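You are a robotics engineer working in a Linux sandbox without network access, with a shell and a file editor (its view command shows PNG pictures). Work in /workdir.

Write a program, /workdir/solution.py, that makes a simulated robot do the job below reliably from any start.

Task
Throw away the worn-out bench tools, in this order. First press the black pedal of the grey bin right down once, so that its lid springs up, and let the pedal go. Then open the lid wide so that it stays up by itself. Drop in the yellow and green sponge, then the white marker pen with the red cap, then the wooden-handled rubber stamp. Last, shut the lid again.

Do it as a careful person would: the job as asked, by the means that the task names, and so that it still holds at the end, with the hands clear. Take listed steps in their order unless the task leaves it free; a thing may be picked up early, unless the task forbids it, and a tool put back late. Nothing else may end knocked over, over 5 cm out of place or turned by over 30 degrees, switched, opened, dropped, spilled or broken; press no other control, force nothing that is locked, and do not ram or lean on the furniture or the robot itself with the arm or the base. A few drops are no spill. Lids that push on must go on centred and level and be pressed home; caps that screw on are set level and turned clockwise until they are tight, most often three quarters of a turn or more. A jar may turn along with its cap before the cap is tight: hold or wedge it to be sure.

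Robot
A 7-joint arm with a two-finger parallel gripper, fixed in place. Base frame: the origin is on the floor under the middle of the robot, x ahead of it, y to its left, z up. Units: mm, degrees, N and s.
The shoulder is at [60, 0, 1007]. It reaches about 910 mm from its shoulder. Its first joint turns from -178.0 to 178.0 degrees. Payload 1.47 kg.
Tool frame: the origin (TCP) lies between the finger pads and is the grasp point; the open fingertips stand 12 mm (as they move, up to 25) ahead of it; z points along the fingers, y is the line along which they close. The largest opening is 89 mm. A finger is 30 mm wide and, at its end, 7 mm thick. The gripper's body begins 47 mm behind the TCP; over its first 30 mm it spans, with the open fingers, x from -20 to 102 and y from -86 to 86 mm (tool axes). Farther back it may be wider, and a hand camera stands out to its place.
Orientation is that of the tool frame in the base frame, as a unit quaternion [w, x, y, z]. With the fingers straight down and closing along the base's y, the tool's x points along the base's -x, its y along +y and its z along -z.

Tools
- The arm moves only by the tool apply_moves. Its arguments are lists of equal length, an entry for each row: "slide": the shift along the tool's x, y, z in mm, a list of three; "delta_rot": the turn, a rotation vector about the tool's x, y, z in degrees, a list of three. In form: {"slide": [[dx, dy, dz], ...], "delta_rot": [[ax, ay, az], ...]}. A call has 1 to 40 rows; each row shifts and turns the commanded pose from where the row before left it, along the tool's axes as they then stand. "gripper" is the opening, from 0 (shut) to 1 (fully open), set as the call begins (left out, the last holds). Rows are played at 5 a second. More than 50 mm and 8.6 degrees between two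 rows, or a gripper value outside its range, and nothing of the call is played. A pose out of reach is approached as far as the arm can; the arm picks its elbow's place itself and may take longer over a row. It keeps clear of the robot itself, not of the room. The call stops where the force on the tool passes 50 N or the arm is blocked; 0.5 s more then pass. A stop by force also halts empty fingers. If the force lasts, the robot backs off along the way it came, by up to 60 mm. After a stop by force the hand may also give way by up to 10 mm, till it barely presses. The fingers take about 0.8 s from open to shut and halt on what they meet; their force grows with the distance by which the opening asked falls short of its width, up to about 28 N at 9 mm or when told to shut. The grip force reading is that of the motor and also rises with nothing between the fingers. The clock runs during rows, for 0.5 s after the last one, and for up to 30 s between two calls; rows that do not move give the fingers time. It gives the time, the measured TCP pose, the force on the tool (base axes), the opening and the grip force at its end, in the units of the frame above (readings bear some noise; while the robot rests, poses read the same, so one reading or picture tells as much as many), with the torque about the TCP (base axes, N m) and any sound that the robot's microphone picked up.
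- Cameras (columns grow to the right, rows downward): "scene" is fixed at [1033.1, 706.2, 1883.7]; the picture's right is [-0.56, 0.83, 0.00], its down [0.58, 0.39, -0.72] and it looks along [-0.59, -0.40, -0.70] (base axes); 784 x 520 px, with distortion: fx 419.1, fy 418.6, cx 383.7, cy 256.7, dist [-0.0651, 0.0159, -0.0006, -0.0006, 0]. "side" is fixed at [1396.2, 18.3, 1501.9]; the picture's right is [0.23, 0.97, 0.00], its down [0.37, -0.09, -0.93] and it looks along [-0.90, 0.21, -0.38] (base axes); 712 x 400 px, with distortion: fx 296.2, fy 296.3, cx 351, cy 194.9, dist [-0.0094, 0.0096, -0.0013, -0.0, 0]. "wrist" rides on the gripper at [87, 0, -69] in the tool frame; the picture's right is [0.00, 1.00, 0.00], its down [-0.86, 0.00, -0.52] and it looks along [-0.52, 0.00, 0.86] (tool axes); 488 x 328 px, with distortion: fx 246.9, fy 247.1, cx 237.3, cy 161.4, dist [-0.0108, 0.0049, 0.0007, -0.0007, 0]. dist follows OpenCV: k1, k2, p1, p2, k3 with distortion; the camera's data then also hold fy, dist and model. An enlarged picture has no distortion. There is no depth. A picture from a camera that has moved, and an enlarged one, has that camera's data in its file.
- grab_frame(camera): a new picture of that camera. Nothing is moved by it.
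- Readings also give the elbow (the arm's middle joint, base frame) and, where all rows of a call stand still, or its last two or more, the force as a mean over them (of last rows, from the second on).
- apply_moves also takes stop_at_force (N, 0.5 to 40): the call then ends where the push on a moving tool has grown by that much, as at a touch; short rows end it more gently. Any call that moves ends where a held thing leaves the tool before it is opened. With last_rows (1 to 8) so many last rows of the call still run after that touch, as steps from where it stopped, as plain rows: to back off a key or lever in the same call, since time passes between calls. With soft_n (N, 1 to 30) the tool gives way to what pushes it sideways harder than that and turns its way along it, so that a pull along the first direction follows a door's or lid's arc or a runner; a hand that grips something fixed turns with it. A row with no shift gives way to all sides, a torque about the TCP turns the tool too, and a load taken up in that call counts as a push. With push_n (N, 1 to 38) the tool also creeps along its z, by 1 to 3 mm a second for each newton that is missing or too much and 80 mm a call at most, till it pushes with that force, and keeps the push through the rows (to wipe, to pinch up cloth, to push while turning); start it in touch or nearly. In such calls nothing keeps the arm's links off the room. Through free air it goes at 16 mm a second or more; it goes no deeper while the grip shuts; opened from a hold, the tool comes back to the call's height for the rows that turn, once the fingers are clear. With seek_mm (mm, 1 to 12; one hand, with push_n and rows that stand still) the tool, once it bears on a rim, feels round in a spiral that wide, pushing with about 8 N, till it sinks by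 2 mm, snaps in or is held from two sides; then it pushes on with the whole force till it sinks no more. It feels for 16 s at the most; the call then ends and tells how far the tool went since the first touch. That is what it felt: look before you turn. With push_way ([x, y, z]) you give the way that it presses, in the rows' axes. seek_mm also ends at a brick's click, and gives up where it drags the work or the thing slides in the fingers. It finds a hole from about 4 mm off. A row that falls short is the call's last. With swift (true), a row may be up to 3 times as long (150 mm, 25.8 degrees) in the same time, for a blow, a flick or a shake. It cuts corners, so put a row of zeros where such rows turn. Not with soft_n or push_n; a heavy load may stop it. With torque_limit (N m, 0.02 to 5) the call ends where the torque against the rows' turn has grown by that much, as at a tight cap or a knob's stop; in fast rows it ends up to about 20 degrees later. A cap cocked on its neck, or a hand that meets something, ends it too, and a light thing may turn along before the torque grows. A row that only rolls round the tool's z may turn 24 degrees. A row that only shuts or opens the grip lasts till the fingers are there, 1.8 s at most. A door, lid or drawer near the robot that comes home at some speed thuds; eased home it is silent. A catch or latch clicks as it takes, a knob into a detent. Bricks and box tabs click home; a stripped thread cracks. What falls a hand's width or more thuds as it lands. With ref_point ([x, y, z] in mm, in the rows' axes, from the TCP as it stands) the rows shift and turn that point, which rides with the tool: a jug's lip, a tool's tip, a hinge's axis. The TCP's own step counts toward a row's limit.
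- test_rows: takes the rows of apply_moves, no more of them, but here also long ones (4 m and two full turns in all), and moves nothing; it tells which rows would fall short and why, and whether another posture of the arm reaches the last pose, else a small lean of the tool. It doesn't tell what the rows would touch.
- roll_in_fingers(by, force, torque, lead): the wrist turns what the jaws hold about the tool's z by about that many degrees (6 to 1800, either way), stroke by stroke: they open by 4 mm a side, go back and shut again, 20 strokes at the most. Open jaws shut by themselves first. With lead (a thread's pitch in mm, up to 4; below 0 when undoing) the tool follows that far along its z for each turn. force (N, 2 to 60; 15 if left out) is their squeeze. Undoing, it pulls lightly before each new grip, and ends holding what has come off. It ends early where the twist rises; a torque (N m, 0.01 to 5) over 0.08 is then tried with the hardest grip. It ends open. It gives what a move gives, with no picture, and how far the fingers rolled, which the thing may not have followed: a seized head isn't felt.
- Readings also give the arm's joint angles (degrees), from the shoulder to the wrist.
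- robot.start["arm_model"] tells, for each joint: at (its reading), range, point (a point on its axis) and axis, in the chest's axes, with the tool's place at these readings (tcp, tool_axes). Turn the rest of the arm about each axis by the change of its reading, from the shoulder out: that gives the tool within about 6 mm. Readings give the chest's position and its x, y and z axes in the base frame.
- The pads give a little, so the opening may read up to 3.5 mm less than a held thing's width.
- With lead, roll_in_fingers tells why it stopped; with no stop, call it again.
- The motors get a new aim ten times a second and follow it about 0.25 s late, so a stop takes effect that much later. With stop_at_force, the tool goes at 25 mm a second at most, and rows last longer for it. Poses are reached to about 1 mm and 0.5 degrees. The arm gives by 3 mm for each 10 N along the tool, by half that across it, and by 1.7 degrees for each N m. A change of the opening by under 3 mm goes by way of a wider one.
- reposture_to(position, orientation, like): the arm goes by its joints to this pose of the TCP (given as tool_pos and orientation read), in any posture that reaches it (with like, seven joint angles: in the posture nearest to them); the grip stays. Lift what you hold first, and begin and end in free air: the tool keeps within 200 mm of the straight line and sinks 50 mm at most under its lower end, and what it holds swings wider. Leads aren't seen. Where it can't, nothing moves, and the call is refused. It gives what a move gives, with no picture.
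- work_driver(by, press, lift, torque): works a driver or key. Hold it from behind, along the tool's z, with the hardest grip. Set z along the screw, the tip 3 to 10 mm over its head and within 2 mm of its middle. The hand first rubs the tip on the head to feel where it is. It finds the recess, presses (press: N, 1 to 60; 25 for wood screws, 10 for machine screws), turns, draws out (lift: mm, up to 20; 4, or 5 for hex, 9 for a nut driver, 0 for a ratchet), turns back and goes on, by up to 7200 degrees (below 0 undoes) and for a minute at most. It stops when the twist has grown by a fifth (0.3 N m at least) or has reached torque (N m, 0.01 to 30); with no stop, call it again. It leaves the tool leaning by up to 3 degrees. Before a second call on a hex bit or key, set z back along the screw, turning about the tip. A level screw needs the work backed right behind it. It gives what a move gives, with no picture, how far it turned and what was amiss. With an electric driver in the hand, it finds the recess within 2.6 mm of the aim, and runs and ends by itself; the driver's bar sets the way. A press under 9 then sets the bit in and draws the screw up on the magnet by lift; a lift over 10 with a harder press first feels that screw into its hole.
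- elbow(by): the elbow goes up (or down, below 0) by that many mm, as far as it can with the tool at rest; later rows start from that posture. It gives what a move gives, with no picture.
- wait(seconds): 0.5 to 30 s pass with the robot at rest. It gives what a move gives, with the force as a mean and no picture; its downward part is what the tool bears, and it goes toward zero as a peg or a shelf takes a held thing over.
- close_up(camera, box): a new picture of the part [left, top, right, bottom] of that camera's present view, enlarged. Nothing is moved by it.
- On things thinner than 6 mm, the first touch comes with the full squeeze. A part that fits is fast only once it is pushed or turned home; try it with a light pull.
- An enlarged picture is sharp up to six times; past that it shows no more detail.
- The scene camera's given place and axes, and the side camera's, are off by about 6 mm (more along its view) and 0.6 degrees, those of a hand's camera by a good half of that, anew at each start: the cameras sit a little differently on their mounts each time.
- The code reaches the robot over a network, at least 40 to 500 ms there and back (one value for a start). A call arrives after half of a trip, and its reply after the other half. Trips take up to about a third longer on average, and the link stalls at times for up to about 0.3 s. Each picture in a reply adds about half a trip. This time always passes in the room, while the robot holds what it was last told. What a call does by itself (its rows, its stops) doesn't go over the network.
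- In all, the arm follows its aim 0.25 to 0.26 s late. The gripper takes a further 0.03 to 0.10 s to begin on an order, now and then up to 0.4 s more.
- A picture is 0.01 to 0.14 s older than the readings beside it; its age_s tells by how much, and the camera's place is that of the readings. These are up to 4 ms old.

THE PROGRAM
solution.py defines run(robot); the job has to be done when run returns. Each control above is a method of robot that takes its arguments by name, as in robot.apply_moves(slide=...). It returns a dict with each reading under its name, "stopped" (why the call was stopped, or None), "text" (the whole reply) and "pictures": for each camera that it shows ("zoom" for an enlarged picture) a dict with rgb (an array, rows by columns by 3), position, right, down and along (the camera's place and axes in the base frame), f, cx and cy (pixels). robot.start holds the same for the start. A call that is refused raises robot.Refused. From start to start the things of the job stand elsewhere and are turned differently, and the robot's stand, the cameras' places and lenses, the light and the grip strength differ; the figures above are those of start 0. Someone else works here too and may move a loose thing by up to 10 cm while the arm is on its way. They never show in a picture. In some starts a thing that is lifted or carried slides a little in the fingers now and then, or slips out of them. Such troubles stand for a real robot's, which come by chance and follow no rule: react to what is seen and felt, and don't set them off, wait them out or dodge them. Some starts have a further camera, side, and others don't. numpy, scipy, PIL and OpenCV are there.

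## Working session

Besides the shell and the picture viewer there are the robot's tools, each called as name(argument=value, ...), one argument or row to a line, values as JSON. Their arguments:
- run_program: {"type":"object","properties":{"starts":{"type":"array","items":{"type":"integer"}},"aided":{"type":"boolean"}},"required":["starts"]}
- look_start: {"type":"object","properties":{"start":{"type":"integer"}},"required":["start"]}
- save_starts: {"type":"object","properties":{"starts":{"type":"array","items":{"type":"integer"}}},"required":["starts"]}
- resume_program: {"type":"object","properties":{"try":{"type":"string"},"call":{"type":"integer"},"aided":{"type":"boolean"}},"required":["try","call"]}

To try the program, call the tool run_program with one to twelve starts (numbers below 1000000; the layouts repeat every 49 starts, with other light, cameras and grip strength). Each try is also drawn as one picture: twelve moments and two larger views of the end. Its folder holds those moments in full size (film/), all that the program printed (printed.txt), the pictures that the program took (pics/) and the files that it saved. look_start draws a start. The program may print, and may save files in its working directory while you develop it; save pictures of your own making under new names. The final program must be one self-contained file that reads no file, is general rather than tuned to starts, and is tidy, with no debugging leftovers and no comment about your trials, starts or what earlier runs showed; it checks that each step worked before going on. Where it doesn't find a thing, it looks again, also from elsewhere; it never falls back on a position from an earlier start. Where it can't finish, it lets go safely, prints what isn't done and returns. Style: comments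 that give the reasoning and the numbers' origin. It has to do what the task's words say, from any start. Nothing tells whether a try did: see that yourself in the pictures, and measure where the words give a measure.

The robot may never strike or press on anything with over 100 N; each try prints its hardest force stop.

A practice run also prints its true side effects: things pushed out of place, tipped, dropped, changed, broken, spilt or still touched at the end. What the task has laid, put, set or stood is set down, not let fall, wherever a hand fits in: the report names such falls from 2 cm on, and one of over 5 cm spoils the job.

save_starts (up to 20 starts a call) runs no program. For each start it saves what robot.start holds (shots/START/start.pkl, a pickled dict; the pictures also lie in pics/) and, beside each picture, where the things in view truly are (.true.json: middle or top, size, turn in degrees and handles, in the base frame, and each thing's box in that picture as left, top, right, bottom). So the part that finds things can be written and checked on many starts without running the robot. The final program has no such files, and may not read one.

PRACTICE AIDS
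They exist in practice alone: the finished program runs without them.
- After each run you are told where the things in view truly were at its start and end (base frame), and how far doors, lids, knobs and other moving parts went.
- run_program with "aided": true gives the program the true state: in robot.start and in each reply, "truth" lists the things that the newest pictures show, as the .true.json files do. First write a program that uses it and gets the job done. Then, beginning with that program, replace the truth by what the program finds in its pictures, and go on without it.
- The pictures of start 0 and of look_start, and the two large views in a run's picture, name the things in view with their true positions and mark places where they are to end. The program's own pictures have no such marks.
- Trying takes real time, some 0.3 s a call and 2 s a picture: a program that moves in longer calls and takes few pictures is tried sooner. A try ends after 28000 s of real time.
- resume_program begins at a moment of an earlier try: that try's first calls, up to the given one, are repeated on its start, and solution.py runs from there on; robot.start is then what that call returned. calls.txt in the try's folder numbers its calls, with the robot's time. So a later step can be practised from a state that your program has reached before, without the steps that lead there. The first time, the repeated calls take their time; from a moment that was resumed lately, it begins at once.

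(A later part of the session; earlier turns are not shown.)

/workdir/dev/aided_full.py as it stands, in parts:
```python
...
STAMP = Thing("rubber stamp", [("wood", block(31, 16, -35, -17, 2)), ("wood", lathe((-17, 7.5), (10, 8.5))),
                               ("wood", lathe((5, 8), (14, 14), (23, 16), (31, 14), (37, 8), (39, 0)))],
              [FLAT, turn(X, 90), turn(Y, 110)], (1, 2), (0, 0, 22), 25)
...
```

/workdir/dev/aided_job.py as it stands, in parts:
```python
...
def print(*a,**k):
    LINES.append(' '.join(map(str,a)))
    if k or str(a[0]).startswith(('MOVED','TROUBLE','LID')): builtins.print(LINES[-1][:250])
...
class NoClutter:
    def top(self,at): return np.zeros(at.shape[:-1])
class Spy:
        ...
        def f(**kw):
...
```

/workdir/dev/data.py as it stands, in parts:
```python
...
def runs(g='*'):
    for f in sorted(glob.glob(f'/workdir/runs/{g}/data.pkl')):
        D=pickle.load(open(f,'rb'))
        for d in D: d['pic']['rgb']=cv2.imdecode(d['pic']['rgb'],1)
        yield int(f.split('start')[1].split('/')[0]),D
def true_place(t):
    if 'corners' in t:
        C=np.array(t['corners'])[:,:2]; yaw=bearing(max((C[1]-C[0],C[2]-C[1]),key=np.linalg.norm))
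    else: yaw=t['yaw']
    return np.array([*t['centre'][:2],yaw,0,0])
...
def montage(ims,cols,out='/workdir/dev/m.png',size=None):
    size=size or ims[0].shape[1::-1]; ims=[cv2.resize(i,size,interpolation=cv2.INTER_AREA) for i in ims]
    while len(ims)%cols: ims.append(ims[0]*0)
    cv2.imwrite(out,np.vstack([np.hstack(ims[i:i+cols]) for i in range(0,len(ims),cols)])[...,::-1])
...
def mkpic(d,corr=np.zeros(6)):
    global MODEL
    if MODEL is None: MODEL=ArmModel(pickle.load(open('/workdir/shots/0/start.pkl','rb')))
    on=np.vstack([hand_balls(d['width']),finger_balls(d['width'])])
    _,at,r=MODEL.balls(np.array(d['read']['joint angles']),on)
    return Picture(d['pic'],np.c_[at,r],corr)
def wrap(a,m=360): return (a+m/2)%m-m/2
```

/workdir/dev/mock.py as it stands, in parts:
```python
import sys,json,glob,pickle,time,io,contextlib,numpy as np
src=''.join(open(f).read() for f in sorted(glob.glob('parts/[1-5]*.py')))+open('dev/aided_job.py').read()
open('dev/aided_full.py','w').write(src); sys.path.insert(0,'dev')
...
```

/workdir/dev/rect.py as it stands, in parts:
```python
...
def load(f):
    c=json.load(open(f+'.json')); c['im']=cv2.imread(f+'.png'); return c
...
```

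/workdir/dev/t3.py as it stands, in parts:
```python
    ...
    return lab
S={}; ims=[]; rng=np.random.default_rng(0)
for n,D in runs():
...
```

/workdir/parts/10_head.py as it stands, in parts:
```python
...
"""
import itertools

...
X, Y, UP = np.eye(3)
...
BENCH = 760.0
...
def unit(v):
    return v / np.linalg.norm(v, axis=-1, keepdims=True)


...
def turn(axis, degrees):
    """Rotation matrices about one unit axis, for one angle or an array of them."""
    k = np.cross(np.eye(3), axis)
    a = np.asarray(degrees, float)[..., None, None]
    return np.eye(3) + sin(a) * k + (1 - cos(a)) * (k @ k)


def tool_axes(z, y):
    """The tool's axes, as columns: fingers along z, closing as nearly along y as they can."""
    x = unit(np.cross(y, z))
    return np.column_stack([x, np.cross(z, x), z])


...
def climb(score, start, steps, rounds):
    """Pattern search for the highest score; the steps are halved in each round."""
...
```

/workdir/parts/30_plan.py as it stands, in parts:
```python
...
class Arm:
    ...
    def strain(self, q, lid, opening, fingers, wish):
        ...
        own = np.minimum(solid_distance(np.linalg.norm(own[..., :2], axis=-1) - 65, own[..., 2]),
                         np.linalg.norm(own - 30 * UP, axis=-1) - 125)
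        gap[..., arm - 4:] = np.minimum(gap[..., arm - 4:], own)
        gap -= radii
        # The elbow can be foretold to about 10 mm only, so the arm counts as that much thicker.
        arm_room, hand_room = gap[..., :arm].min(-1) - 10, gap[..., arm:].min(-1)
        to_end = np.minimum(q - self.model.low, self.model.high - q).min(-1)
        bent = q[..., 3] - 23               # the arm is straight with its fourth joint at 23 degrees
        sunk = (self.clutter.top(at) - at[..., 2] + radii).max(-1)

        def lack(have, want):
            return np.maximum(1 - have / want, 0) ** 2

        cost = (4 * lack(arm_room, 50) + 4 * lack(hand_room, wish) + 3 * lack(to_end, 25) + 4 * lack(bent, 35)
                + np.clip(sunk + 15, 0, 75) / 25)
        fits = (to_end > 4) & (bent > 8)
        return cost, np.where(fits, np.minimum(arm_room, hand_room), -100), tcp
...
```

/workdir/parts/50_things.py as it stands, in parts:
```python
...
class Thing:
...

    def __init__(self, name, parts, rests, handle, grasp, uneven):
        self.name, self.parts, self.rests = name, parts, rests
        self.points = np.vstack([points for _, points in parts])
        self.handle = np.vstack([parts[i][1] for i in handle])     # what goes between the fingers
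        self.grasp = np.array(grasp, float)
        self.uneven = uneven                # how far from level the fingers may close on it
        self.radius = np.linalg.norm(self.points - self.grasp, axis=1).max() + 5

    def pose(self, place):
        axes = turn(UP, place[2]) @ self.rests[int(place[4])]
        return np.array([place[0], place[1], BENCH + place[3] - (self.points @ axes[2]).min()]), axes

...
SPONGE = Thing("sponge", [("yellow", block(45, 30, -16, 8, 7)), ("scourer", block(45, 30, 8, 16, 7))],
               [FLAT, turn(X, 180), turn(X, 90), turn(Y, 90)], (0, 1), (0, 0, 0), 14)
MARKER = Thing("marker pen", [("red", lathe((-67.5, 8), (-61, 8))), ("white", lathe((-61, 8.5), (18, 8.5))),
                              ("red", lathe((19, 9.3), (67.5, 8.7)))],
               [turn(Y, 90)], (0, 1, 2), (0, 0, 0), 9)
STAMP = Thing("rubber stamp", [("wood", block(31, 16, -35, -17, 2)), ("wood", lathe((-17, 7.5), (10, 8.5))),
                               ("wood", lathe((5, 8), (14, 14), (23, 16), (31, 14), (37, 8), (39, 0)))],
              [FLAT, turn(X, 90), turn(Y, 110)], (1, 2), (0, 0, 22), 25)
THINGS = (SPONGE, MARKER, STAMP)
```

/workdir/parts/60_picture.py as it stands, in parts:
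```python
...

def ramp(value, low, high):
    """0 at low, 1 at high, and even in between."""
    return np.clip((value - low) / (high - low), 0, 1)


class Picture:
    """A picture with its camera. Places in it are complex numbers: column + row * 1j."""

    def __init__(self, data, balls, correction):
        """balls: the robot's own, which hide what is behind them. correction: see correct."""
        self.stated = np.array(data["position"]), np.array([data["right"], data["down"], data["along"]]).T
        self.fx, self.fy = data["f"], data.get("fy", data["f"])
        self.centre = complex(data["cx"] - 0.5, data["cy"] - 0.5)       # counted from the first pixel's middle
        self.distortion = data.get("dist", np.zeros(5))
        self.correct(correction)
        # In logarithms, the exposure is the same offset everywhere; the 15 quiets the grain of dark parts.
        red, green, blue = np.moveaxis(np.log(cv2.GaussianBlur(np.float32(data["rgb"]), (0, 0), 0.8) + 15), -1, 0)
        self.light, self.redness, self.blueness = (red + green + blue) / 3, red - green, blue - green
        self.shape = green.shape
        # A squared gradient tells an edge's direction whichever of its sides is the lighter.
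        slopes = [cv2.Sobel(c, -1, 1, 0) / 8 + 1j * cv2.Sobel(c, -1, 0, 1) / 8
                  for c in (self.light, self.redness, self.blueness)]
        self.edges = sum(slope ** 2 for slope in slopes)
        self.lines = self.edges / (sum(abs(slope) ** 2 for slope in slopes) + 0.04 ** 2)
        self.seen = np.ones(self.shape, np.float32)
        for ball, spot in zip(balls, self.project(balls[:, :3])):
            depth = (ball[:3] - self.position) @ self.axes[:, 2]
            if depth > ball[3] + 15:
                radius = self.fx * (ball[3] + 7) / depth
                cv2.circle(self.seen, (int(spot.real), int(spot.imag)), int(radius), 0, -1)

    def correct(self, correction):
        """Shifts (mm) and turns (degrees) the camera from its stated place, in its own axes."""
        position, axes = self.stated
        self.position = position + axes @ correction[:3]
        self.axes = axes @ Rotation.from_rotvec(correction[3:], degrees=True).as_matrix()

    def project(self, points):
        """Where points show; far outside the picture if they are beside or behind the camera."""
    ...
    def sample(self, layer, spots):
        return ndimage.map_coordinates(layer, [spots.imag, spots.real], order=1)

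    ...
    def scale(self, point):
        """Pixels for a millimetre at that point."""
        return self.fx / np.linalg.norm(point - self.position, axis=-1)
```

View /workdir/dev/m.png

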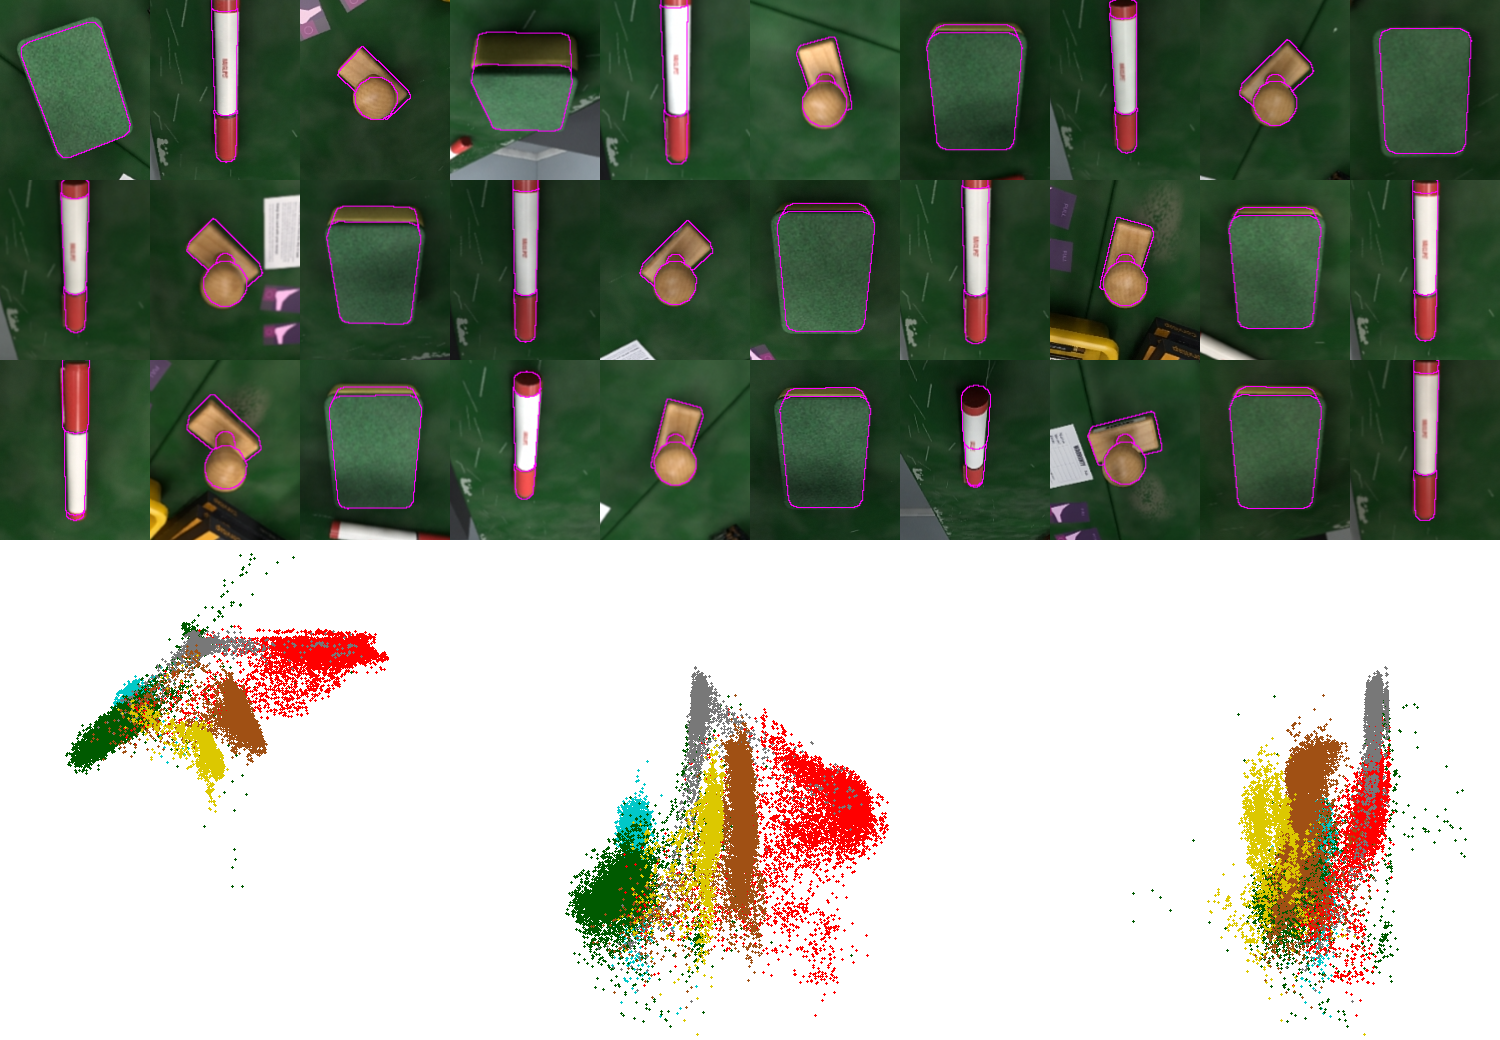

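```bash
cd /workdir && python - <<'E'
s=open('parts/60_picture.py').read().rstrip('\n')+'''

    def on_bench(self, spot, height):
        """The point at that height over the bench which shows at a spot; None over the horizon."""
        straight = spot
        for _ in range(4):      # undoes the distortion bit by bit
            off = straight - self.centre
            ray = self.axes @ [off.real / self.fx, off.imag / self.fy, 1]
            straight = straight + spot - self.project(self.position + ray)
        return self.position + ray * (BENCH + height - self.position[2]) / ray[2] if ray[2] < -0.1 else None

    @functools.cached_property
    def colours(self):
        """How well each pixel fits each colour, from 0 to 1.

        Redness and blueness as measured on the things: bench -0.46, -0.42; scourer -0.39, -0.31;
        yellow 0.05, -0.56; wood 0.24, -0.39; red 0.75, -0.06. The scourer is 0.47 lighter than
        the bench round it, and the white barrel 1.4.
        """
        red, blue = self.redness, self.blueness
        green = ramp(-red, 0.16, 0.27) * ramp(-blue, 0.12, 0.21)
        # The bench's own lightness is a mean over some 100 mm round about.
        span = int(min(2 * 100 * self.fx / max(self.position[2] - BENCH, 100), 300)) | 1
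        weight = green * self.seen + 1e-3
        lighter = self.light - cv2.blur(self.light * weight, (span, span)) / cv2.blur(weight, (span, span))
        warmth = red / np.maximum(-blue, 0.05)
        return {"green": green,
                "scourer": green * ramp(lighter, 0.08, 0.28),
                "yellow": ramp(red - blue, 0.2, 0.38) * ramp(warmth, 0.42, 0.28) * ramp(blue, -0.95, -0.8),
                "wood": ramp(red - blue, 0.2, 0.4) * ramp(warmth, 0.2, 0.4) * ramp(warmth, 1.6, 1.1),
                "red": ramp(red, 0.2, 0.45) * ramp(warmth, 1.2, 2.0) * ramp(blue, 0.3, 0.15),
                "white": ramp(np.hypot(red, blue), 0.3, 0.18) * ramp(lighter, 0.5, 0.95)}


class Clutter:
    """How high whatever else stands on the bench can be, on a grid of 20 mm.

    Wherever a camera sees the green bench, its line of sight has run through free air.
    """

    CELL, HALF, HIGHEST = 20, 55, 260

    def __init__(self):
        x, y = np.mgrid[-self.HALF:self.HALF + 1, -self.HALF:self.HALF + 1] * float(self.CELL)
        self.cells = np.stack([x, y, BENCH + 0 * x], -1)
        self.heights = np.full(x.shape, float(self.HIGHEST))
        self.tops = np.zeros((4, *x.shape))

    def see(self, picture):
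        levels = np.arange(0, self.HIGHEST, self.CELL)
        bare = cv2.erode(picture.colours["green"], np.ones((3, 3)))
        free = picture.sample(bare, picture.project(self.cells[:, :, None] + levels[:, None] * UP)) > 0.6
        self.lower(np.where(free, levels, self.HIGHEST).min(-1))

    def forget(self, point, radius):
        """Takes out a thing whose true shape is known."""
        self.lower(self.HIGHEST * (np.linalg.norm((self.cells - point)[..., :2], axis=-1) > radius))

    def lower(self, heights):
        self.heights = np.minimum(self.heights, heights)
        bench = np.uint8(self.heights == 0)
        if bench.any():
            cv2.fillConvexPoly(bench, cv2.convexHull(cv2.findNonZero(bench)), 1)
        # One level is as high as a flat card seems to be, and doesn't count.
        tops = np.where(bench & (self.heights > self.CELL), BENCH + self.heights - self.CELL / 2, 0)
        self.tops = np.array([cv2.dilate(tops, cv2.getStructuringElement(cv2.MORPH_ELLIPSE, (size, size)))
                              for size in (1, 3, 5, 7)])

    def top(self, points, radii):
        """The highest top under each ball."""
        i, j = np.moveaxis(np.clip(np.rint(points[..., :2] / self.CELL).astype(int), -self.HALF, self.HALF), -1, 0)
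        return self.tops[np.minimum(np.rint(radii / self.CELL).astype(int), 3), i + self.HALF, j + self.HALF]


'''
open('parts/60_picture.py','w').write(s)
s=open('parts/10_head.py').read().replace("import itertools","import functools\nimport itertools"); open('parts/10_head.py','w').write(s)
s=open('parts/30_plan.py').read().replace("self.clutter.top(at)","self.clutter.top(at, radii)"); open('parts/30_plan.py','w').write(s)
s=open('dev/aided_job.py').read().replace("def top(self,at)","def top(self,at,r)"); open('dev/aided_job.py','w').write(s)
E
cat > parts/70_thingsight.py <<'E'
# ---------------------------------------------------------------- seeing the things

def draw(picture, thing, place):
    """A window of the picture and, for each of the thing's colours, its mask there; None if it is out of view."""
    middle, axes = thing.pose(place)
    parts = sorted(thing.parts, key=lambda part: -np.linalg.norm(middle + axes @ part[1].mean(0) - picture.position))
    shown = [picture.project(middle + points @ axes.T) for _, points in parts]
    shown = [np.column_stack([spots.real, spots.imag]) for spots in shown]
    every, margin = np.vstack(shown), 4 + 12 * picture.scale(middle)
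    low = np.maximum(every.min(0) - margin, 0).astype(int)
    high = np.minimum(every.max(0) + margin, picture.shape[::-1]).astype(int)
    if every.min() < -2000 or (high - low).min() < 6:
        return None
    masks = {colour: np.zeros((high - low)[::-1], np.uint8) for colour, _ in parts}
    for (colour, _), spots in zip(parts, shown):
        hull = cv2.convexHull(np.int32((spots - low) * 16))
        for other, mask in masks.items():
            cv2.fillConvexPoly(mask, hull, int(other == colour), shift=4)
    return np.s_[low[1]:high[1], low[0]:high[0]], {colour: np.float32(mask) for colour, mask in masks.items()}


def likeness(picture, thing, place):
    """From 0 to 1: how well the picture bears out the thing at that place, in its colours and its outline."""
    drawn = draw(picture, thing, place)
    if drawn is None or place[3] < 0:
        return 0.0
    window, masks = drawn
    seen, whole = picture.seen[window], sum(masks.values())
    if (whole * seen).sum() < max(0.5 * whole.sum(), 600 * picture.scale(thing.pose(place)[0]) ** 2):
        return 0.0
    overlap = weights = outline = 0
    for colour, mask in masks.items():
        mask, found = cv2.GaussianBlur(mask, (0, 0), 0.8), picture.colours[colour][window] * seen
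        outline = outline + (cv2.Sobel(mask, -1, 1, 0) + 1j * cv2.Sobel(mask, -1, 0, 1)) ** 2 * seen
        # By the root of its area, a small part still counts, and one that is out of sight doesn't.
        weight = np.sqrt((mask * seen).sum())
        overlap += weight * np.minimum(mask, found).sum() / (np.maximum(mask * seen, found).sum() + 1)
        weights += weight
    traced = (picture.lines[window] * outline.conj()).real.sum() / (abs(outline).sum() + 1)
    return float(np.sqrt(overlap / weights * max(traced, 0)))


def refine(picture, thing, place):
    """The likeliest place close to the given one, and its likeness."""
    return climb(lambda trial: likeness(picture, thing, trial), place, (6, 6, 12, 0, 0), 4)


def guesses(picture, thing, middle, reach):
    """For each patch of the thing's telling colours within reach of the middle: the best rough place, with its likeness."""
    mask = np.uint8(sum(picture.colours[colour] for colour in thing.cues) * picture.seen > 0.55)
    mask = cv2.morphologyEx(mask, cv2.MORPH_CLOSE, np.ones((3, 3)))
    _, _, stats, centres = cv2.connectedComponentsWithStats(mask)
    for pixels, centre in zip(stats[1:, cv2.CC_STAT_AREA], centres[1:]):
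        point = picture.on_bench(complex(*centre), 20)
        if point is None or np.linalg.norm((point - middle)[:2]) > reach:
            continue
        if pixels < 8 or not 0.2 < pixels / picture.scale(point) ** 2 / thing.area < 3:
            continue
        places = []
        for rest, yaw in itertools.product(range(len(thing.rests)), range(0, 360, 20)):
            place = np.array([*point[:2], yaw, 0, rest])
            at, axes = thing.pose(place)
            cue = at + axes @ thing.cue_middle
            place[:2] += (picture.on_bench(complex(*centre), cue[2] - BENCH) - cue)[:2]
            places.append((place, likeness(picture, thing, place)))
        yield max(places, key=lambda found: found[1])


def sightings(picture, thing, middle, reach):
    """The likeliest places of the thing in a picture, with their likeness, best first."""
    rough = sorted(guesses(picture, thing, middle, reach), key=lambda found: -found[1])
    return sorted((refine(picture, thing, place) for place, _ in rough[:4]), key=lambda found: -found[1])


E
python - <<'E'
s=open('/workdir/parts/50_things.py').read()
s=s.replace("def __init__(self, name, parts, rests, handle, grasp, uneven):","def __init__(self, name, parts, rests, cues, area, handle, grasp, uneven):")
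s=s.replace("""        self.handle =""","""        self.cues, self.area = cues, area   # the colours that give it away, and the size of their main patch
        self.cue_middle = np.vstack([points for colour, points in parts[-2:] if colour in cues]).mean(0)
        self.handle =""")
s=s.replace("turn(Y, 90)], (0, 1), (0, 0, 0), 14)",'turn(Y, 90)], ("yellow", "scourer"), 5400, (0, 1), (0, 0, 0), 14)')
s=s.replace("[turn(Y, 90)], (0, 1, 2)",'[turn(Y, 90)], ("red",), 850, (0, 1, 2)').replace("turn(Y, 110)], (1, 2)",'turn(Y, 110)], ("wood",), 2400, (1, 2)')
s=s.replace("THINGS = (","STAMP.cue_middle = np.array([0, 0, -8.0])\nTHINGS = (")
open('/workdir/parts/50_things.py','w').write(s)
E
cat > dev/t4.py <<'E'
from data import *
CORR=pickle.load(open('dev/corr.pkl','rb')); S={}; t0=time.time()
for n,D in runs():
    for d in D:
        if re.search('far|near|_at',d['tag']):
            t=[t for t in THINGS if t.name[:6]==d['tag'][:6]][0]; p=mkpic(d,CORR[n]*(d['cam']=='wrist')); pl=true_place(d['truth'][t.name]); t0=time.time()
            if '_at' in d['tag']: F=[max((refine(p,t,q) for q in(pl,pl+[0,0,180,0,0])),key=lambda f:f[1])]
            else: F=sightings(p,t,np.array([60,0,0.]),950)
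            tol=40 if d['cam']!='wrist' else 15
            good=[f for f in F if np.linalg.norm((f[0]-pl)[:2])<tol]; bad=[f[1] for f in F if np.linalg.norm((f[0]-pl)[:2])>=tol]+[0]
            g=good[0] if good else (pl,0)
            S.setdefault((d['tag'],d['cam']),[]).append((n,g[1],max(bad),np.linalg.norm((g[0]-pl)[:2]),abs(wrap(g[0][2]-pl[2],180)),g[0][4],time.time()-t0))
for k,v in sorted(S.items()):
    v=np.array(v); print(k,'true',np.percentile(v[:,1],[0,10,50]).round(2).tolist(),'false',np.percentile(v[:,2],[50,90,100]).round(2).tolist(),'err',np.percentile(v[:,3],[50,100]),'yaw',np.percentile(v[:,4],[50,100]),'rest',int((v[:,5]>0).sum()),f't {v[:,6].max():.1f}','miss',[int(r[0]) for r in v if r[1]<=r[2]])
E
OMP_NUM_THREADS=1 python dev/t4.py
```

```text
('marker_at', 'wrist') true [0.69, 0.81, 0.85] false [0.0, 0.0, 0.0] err [2.  6.2] yaw [0. 0.] rest 0 t 0.2 miss []
('marker_far', 'scene') true [0.0, 0.67, 0.78] false [0.0, 0.46, 0.8] err [11.  27.9] yaw [1.  2.5] rest 0 t 0.2 miss [157, 660]
('marker_far', 'wrist') true [0.0, 0.41, 0.89] false [0.41, 0.55, 0.62] err [2.3 4.2] yaw [0.5 1. ] rest 0 t 0.2 miss [157, 409, 760]
('marker_far', 'zoom') true [0.0, 0.62, 0.85] false [0.0, 0.0, 0.81] err [11.4 28.4] yaw [ 1. 10.] rest 0 t 0.4 miss [157]
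('marker_near', 'wrist') true [0.0, 0.0, 0.87] false [0.31, 0.48, 0.67] err [1.2 7. ] yaw [ 0.5 10. ] rest 0 t 0.2 miss [52, 53, 57, 157, 207, 409, 459, 760, 961]
('rubber_at', 'wrist') true [0.62, 0.65, 0.71] false [0.0, 0.0, 0.0] err [3.4 6. ] yaw [ 1.5 10.5] rest 0 t 0.2 miss []
('rubber_far', 'scene') true [0.0, 0.6, 0.8] false [0.33, 0.39, 0.45] err [10.5 34. ] yaw [ 3. 24.] rest 1 t 0.4 miss [760]
('rubber_far', 'wrist') true [0.79, 0.81, 0.87] false [0.31, 0.49, 0.62] err [2.2 3.9] yaw [1. 4.] rest 0 t 0.5 miss []
('rubber_far', 'zoom') true [0.0, 0.55, 0.75] false [0.0, 0.34, 0.4] err [11.2 33.2] yaw [ 1. 32.] rest 2 t 0.6 miss [760]
('rubber_near', 'wrist') true [0.75, 0.77, 0.83] false [0.24, 0.34, 0.43] err [2.6 4.7] yaw [1. 4.] rest 0 t 0.4 miss []
('sponge_at', 'wrist') true [0.44, 0.51, 0.58] false [0.0, 0.0, 0.0] err [2.3 8.2] yaw [0.  1.5] rest 0 t 0.3 miss []
('sponge_far', 'scene') true [0.0, 0.81, 0.83] false [0.36, 0.43, 0.45] err [10.  36.5] yaw [0.8 2.4] rest 0 t 0.6 miss [811]
('sponge_far', 'wrist') true [0.51, 0.77, 0.81] false [0.16, 0.35, 0.41] err [ 1.5 14.6] yaw [ 0.5 84.7] rest 0 t 0.6 miss []
('sponge_far', 'zoom') true [0.0, 0.74, 0.76] false [0.0, 0.16, 0.36] err [10.1 38.5] yaw [0.7 1.7] rest 0 t 0.7 miss [811]
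('sponge_near', 'wrist') true [0.0, 0.14, 0.72] false [0.0, 0.45, 0.55] err [ 1.6 14.8] yaw [ 0.6 89.9] rest 0 t 0.7 miss [53, 157, 207]
```

```bash
cd /workdir && cat >> dev/data.py <<'E'
def overlay(d,p,t,F,crop=None):
    im=d['pic']['rgb'].copy(); im[p.seen==0]//=2; im[p.seen==0,2]+=90
    for k,(pl,s) in enumerate(F[:3]):
        dr=draw(p,t,pl)
        if dr is None: continue
        w,ms=dr
        for m in ms.values(): im[w][cv2.morphologyEx(m,cv2.MORPH_GRADIENT,np.ones((2,2)))>0]=(255,0,255) if k==0 else (0,255,255)
        cv2.putText(im,f'{s:.2f}',(w[1].start,w[0].start+8),0,.45,(255,255,0),1)
    return im
E
python - <<'E'
s=open('/workdir/dev/t4.py').read()
s=s.replace("S={};","S={}; ims=[];").replace("            S.setdefault(","""            if g[1]<=max(bad)+.05 or g[1]<.5 or (t is not STAMP and abs(wrap(g[0][2]-pl[2],180))>8):
                ims.append(overlay(d,p,t,F)); cv2.putText(ims[-1],f"{n} {d['tag']}",(3,20),0,.7,(255,255,0),2)
            S.setdefault(""")+"\nif ims: montage(ims[:20],5,size=(390,262))\n"
open('/workdir/dev/t4.py','w').write(s)
E
OMP_NUM_THREADS=1 python dev/t4.py >/dev/null
```

```text
(no output)
```

View /workdir/dev/m.png

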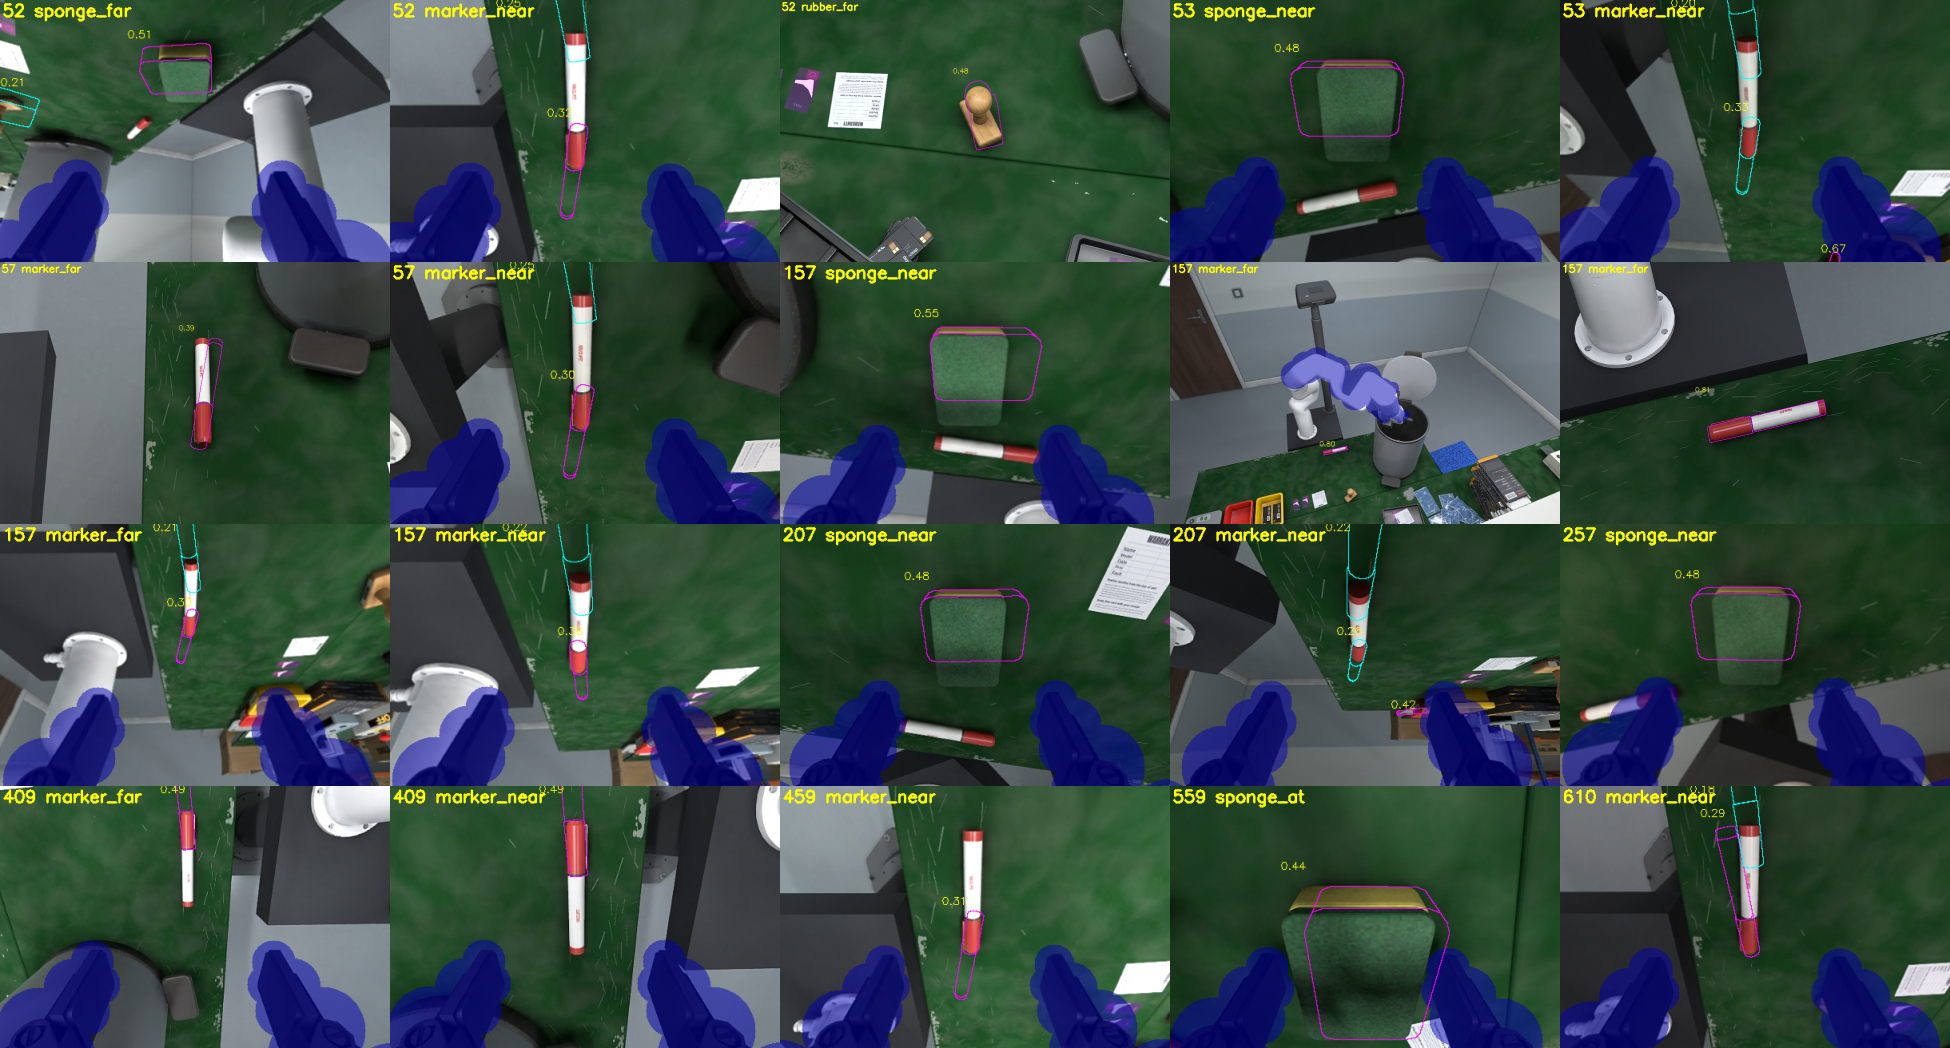

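```bash
cd /workdir && python - <<'E'
s=open('parts/60_picture.py').read()
a=s.index("    def __init__(self, data, balls, correction):"); b=s.index("        self.stated")
s=s[:a]+"    def __init__(self, data):\n        self.rgb = np.float32(data[\"rgb\"])\n"+s[b:]
s=s.replace("        self.correct(correction)\n","        self.position, self.axes = self.stated\n").replace('cv2.GaussianBlur(np.float32(data["rgb"]), (0, 0), 0.8)','cv2.GaussianBlur(self.rgb, (0, 0), 0.8)')
s=s.replace("""np.float32)
        for ball, spot""","""np.float32)

    def hide(self, balls):
        \"\"\"Marks what is behind the robot's own balls as not seen.\"\"\"
        for ball, spot""")
s=s.replace("""    @functools.cached_property""",'''    def patch(self, point):
        """A small picture of 300 mm round the point, at one scale however far off that is."""
        distance = np.linalg.norm(point - self.position)
        axes = tool_axes(unit(point - self.position), self.axes[:, 1])
        half = int(150 * PATCH_SCALE)
        rows, columns = (np.mgrid[-half:half, -half:half] + 0.5)[..., None] / PATCH_SCALE
        spots = self.project(point + columns * axes[:, 0] + rows * axes[:, 1])
        smooth = cv2.GaussianBlur(self.rgb, (0, 0), 0.35 * self.scale(point) / PATCH_SCALE)
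        rgb = cv2.remap(smooth, np.float32(spots.real), np.float32(spots.imag), cv2.INTER_LINEAR,
                        borderMode=cv2.BORDER_REPLICATE)
        patch = Picture({"rgb": rgb, "position": self.position, "right": axes[:, 0], "down": axes[:, 1],
                         "along": axes[:, 2], "f": PATCH_SCALE * distance, "cx": half, "cy": half})
        patch.seen = self.sample(self.seen, spots)
        return patch

    @functools.cached_property''')
s=s.replace("def ramp(","PATCH_SCALE = 0.4       # pixels for a millimetre, at which things are compared with their models\n\n\ndef ramp(")
open('parts/60_picture.py','w').write(s)
E
cat > parts/70_thingsight.py <<'E'
# ---------------------------------------------------------------- seeing the things

def draw(patch, thing, place):
    """A window round the thing and, for each of its colours, its mask there; None if the patch doesn't hold it."""
    middle, axes = thing.pose(place)
    parts = sorted(thing.parts, key=lambda part: -np.linalg.norm(middle + axes @ part[1].mean(0) - patch.position))
    shown = [patch.project(middle + points @ axes.T) for _, points in parts]
    shown = [np.column_stack([spots.real, spots.imag]) for spots in shown]
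    low, high = np.vstack(shown).min(0).astype(int) - 7, np.vstack(shown).max(0).astype(int) + 8
    if low.min() < 0 or (high > patch.shape[::-1]).any():
        return None
    # Drawn four times as large and shrunk, so that the masks follow the place smoothly.
    masks = {colour: np.zeros(4 * (high - low)[::-1], np.float32) for colour, _ in parts}
    for (colour, _), spots in zip(parts, shown):
        hull = cv2.convexHull(np.int32(4 * (spots - low) + 2))
        for other, mask in masks.items():
            cv2.fillConvexPoly(mask, hull, float(other == colour))
    return (np.s_[low[1]:high[1], low[0]:high[0]],
            {colour: cv2.resize(mask, None, fx=0.25, fy=0.25, interpolation=cv2.INTER_AREA)
             for colour, mask in masks.items()})


def likeness(patch, thing, place):
    """From 0 to 1: how well the patch bears out the thing at that place, in its colours and its outline."""
    drawn = draw(patch, thing, place)
    if drawn is None:
        return 0.0
    window, masks = drawn
    seen, whole = patch.seen[window], sum(masks.values())
    overlap = weights = outline = 0
    for colour, mask in masks.items():
        mask, found = cv2.GaussianBlur(mask, (0, 0), 0.9), patch.colours[colour][window] * seen
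        outline = outline + (cv2.Sobel(mask, -1, 1, 0) + 1j * cv2.Sobel(mask, -1, 0, 1)) ** 2 * seen
        # By the root of its area, a small part still counts, and one that faces away doesn't.
        weight = np.sqrt(mask.sum())
        overlap += weight * np.minimum(mask, found).sum() / (np.maximum(mask * seen, found).sum() + 1)
        weights += weight
    traced = (patch.lines[window] * outline.conj()).real.sum() / (abs(outline).sum() + 1)
    in_sight = ramp((whole * seen).sum() / whole.sum(), 0.1, 0.7)
    return float(in_sight * np.sqrt(overlap / weights * ramp(traced, -0.2, 1)))


def refine(patch, thing, place):
    """The likeliest place close to the given one, and its likeness."""
    return climb(lambda trial: likeness(patch, thing, trial), place, (5, 5, 8, 0, 0), 4)


def put_at(picture, thing, spot, yaw, height, rest):
    """The place at which the thing's telling colours show at that spot."""
    middle, axes = thing.pose((0, 0, yaw, height, rest))
    cue = middle + axes @ thing.cue_middle
    return np.array([*(picture.on_bench(spot, cue[2] - BENCH) - cue)[:2], yaw, height, rest])


def sightings(picture, thing, middle, reach, heights=(0,)):
    """Places of the thing within reach of the middle, with their likeness, best first.

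    Each blot of its telling colours that is of about the right size gives one.
    """
    mask = np.uint8(sum(picture.colours[colour] for colour in thing.cues) * picture.seen > 0.55)
    mask = cv2.morphologyEx(mask, cv2.MORPH_CLOSE, np.ones((3, 3)))
    _, _, stats, centres = cv2.connectedComponentsWithStats(mask)
    found = []
    for pixels, spot in zip(stats[1:, cv2.CC_STAT_AREA], centres[1:] @ [1, 1j]):
        point = picture.on_bench(spot, np.mean(heights) + 15)
        if point is None or np.linalg.norm((point - middle)[:2]) > reach:
            continue
        if pixels < 8 or not 0.2 < pixels / picture.scale(point) ** 2 / thing.area < 3:
            continue
        patch = picture.patch(point)
        rough = [put_at(picture, thing, spot, *lie)
                 for lie in itertools.product(range(0, 360, 15), heights, range(len(thing.rests)))]
        scores = np.array([likeness(patch, thing, place) for place in rough])
        if scores.max() > 0.25:
            tries = [refine(patch, thing, rough[i]) for i in np.argsort(-scores)[:4 * len(heights)]]
            found.append(max(tries, key=lambda tried: tried[1]))
    return sorted(found, key=lambda sighting: -sighting[1])


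E
python - <<'E'
s=open('/workdir/dev/data.py').read()
s=s.replace("    return Picture(d['pic'],np.c_[at,r],corr)","    p=Picture(d['pic']); p.correct(corr); p.hide(np.c_[at,r]); return p")
s=s.replace("cv2.morphologyEx(m,","cv2.morphologyEx(np.uint8(m>.5),")
open('/workdir/dev/data.py','w').write(s)
s=open('/workdir/dev/t4.py').read()
s=s.replace("refine(p,t,q)","refine(p.patch(t.pose(q)[0]),t,q)").replace("tol=40","tol=55")
open('/workdir/dev/t4.py','w').write(s)
E
OMP_NUM_THREADS=1 python dev/t4.py
```

```text
('marker_at', 'wrist') true [0.7, 0.8, 0.83] false [0.0, 0.0, 0.0] err [2.6 4.4] yaw [0. 2.] rest 0 t 0.1 miss []
('marker_far', 'scene') true [0.64, 0.76, 0.83] false [0.0, 0.35, 0.42] err [11.7 41. ] yaw [1. 2.] rest 0 t 0.4 miss []
('marker_far', 'wrist') true [0.82, 0.84, 0.85] false [0.59, 0.61, 0.61] err [2.4 3.8] yaw [0. 1.] rest 0 t 0.6 miss []
('marker_far', 'zoom') true [0.64, 0.76, 0.83] false [0.0, 0.0, 0.0] err [11.3 40.9] yaw [1. 1.] rest 0 t 0.4 miss []
('marker_near', 'wrist') true [0.82, 0.84, 0.85] false [0.57, 0.6, 0.61] err [2.2 4. ] yaw [0. 1.] rest 0 t 0.4 miss []
('rubber_at', 'wrist') true [0.71, 0.75, 0.81] false [0.0, 0.0, 0.0] err [2.6 5.8] yaw [1. 8.] rest 0 t 0.1 miss []
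('rubber_far', 'scene') true [0.0, 0.66, 0.85] false [0.41, 0.46, 0.5] err [11.1 34. ] yaw [ 2. 41.] rest 1 t 0.9 miss [760]
('rubber_far', 'wrist') true [0.83, 0.85, 0.88] false [0.36, 0.56, 0.64] err [2.4 3.7] yaw [1. 4.] rest 0 t 1.0 miss []
('rubber_far', 'zoom') true [0.0, 0.7, 0.85] false [0.0, 0.41, 0.53] err [11.1 33.9] yaw [ 2. 54.] rest 0 t 0.7 miss [760]
('rubber_near', 'wrist') true [0.81, 0.84, 0.87] false [0.3, 0.46, 0.54] err [2.6 4.3] yaw [2. 6.] rest 0 t 0.7 miss []
('sponge_at', 'wrist') true [0.59, 0.6, 0.65] false [0.0, 0.0, 0.0] err [2.1 3.8] yaw [0. 2.] rest 0 t 0.1 miss []
('sponge_far', 'scene') true [0.0, 0.82, 0.83] false [0.39, 0.44, 0.46] err [10.7 38.2] yaw [0.4 1.9] rest 0 t 1.1 miss [811]
('sponge_far', 'wrist') true [0.81, 0.84, 0.85] false [0.0, 0.39, 0.49] err [1.7 4.3] yaw [0.4 1.6] rest 0 t 0.7 miss []
('sponge_far', 'zoom') true [0.0, 0.84, 0.85] false [0.0, 0.0, 0.44] err [10.6 38.4] yaw [0.7 2. ] rest 0 t 0.6 miss [811]
('sponge_near', 'wrist') true [0.0, 0.77, 0.84] false [0.0, 0.39, 0.61] err [1.6 3.3] yaw [0.3 1.3] rest 0 t 0.7 miss [710]
```

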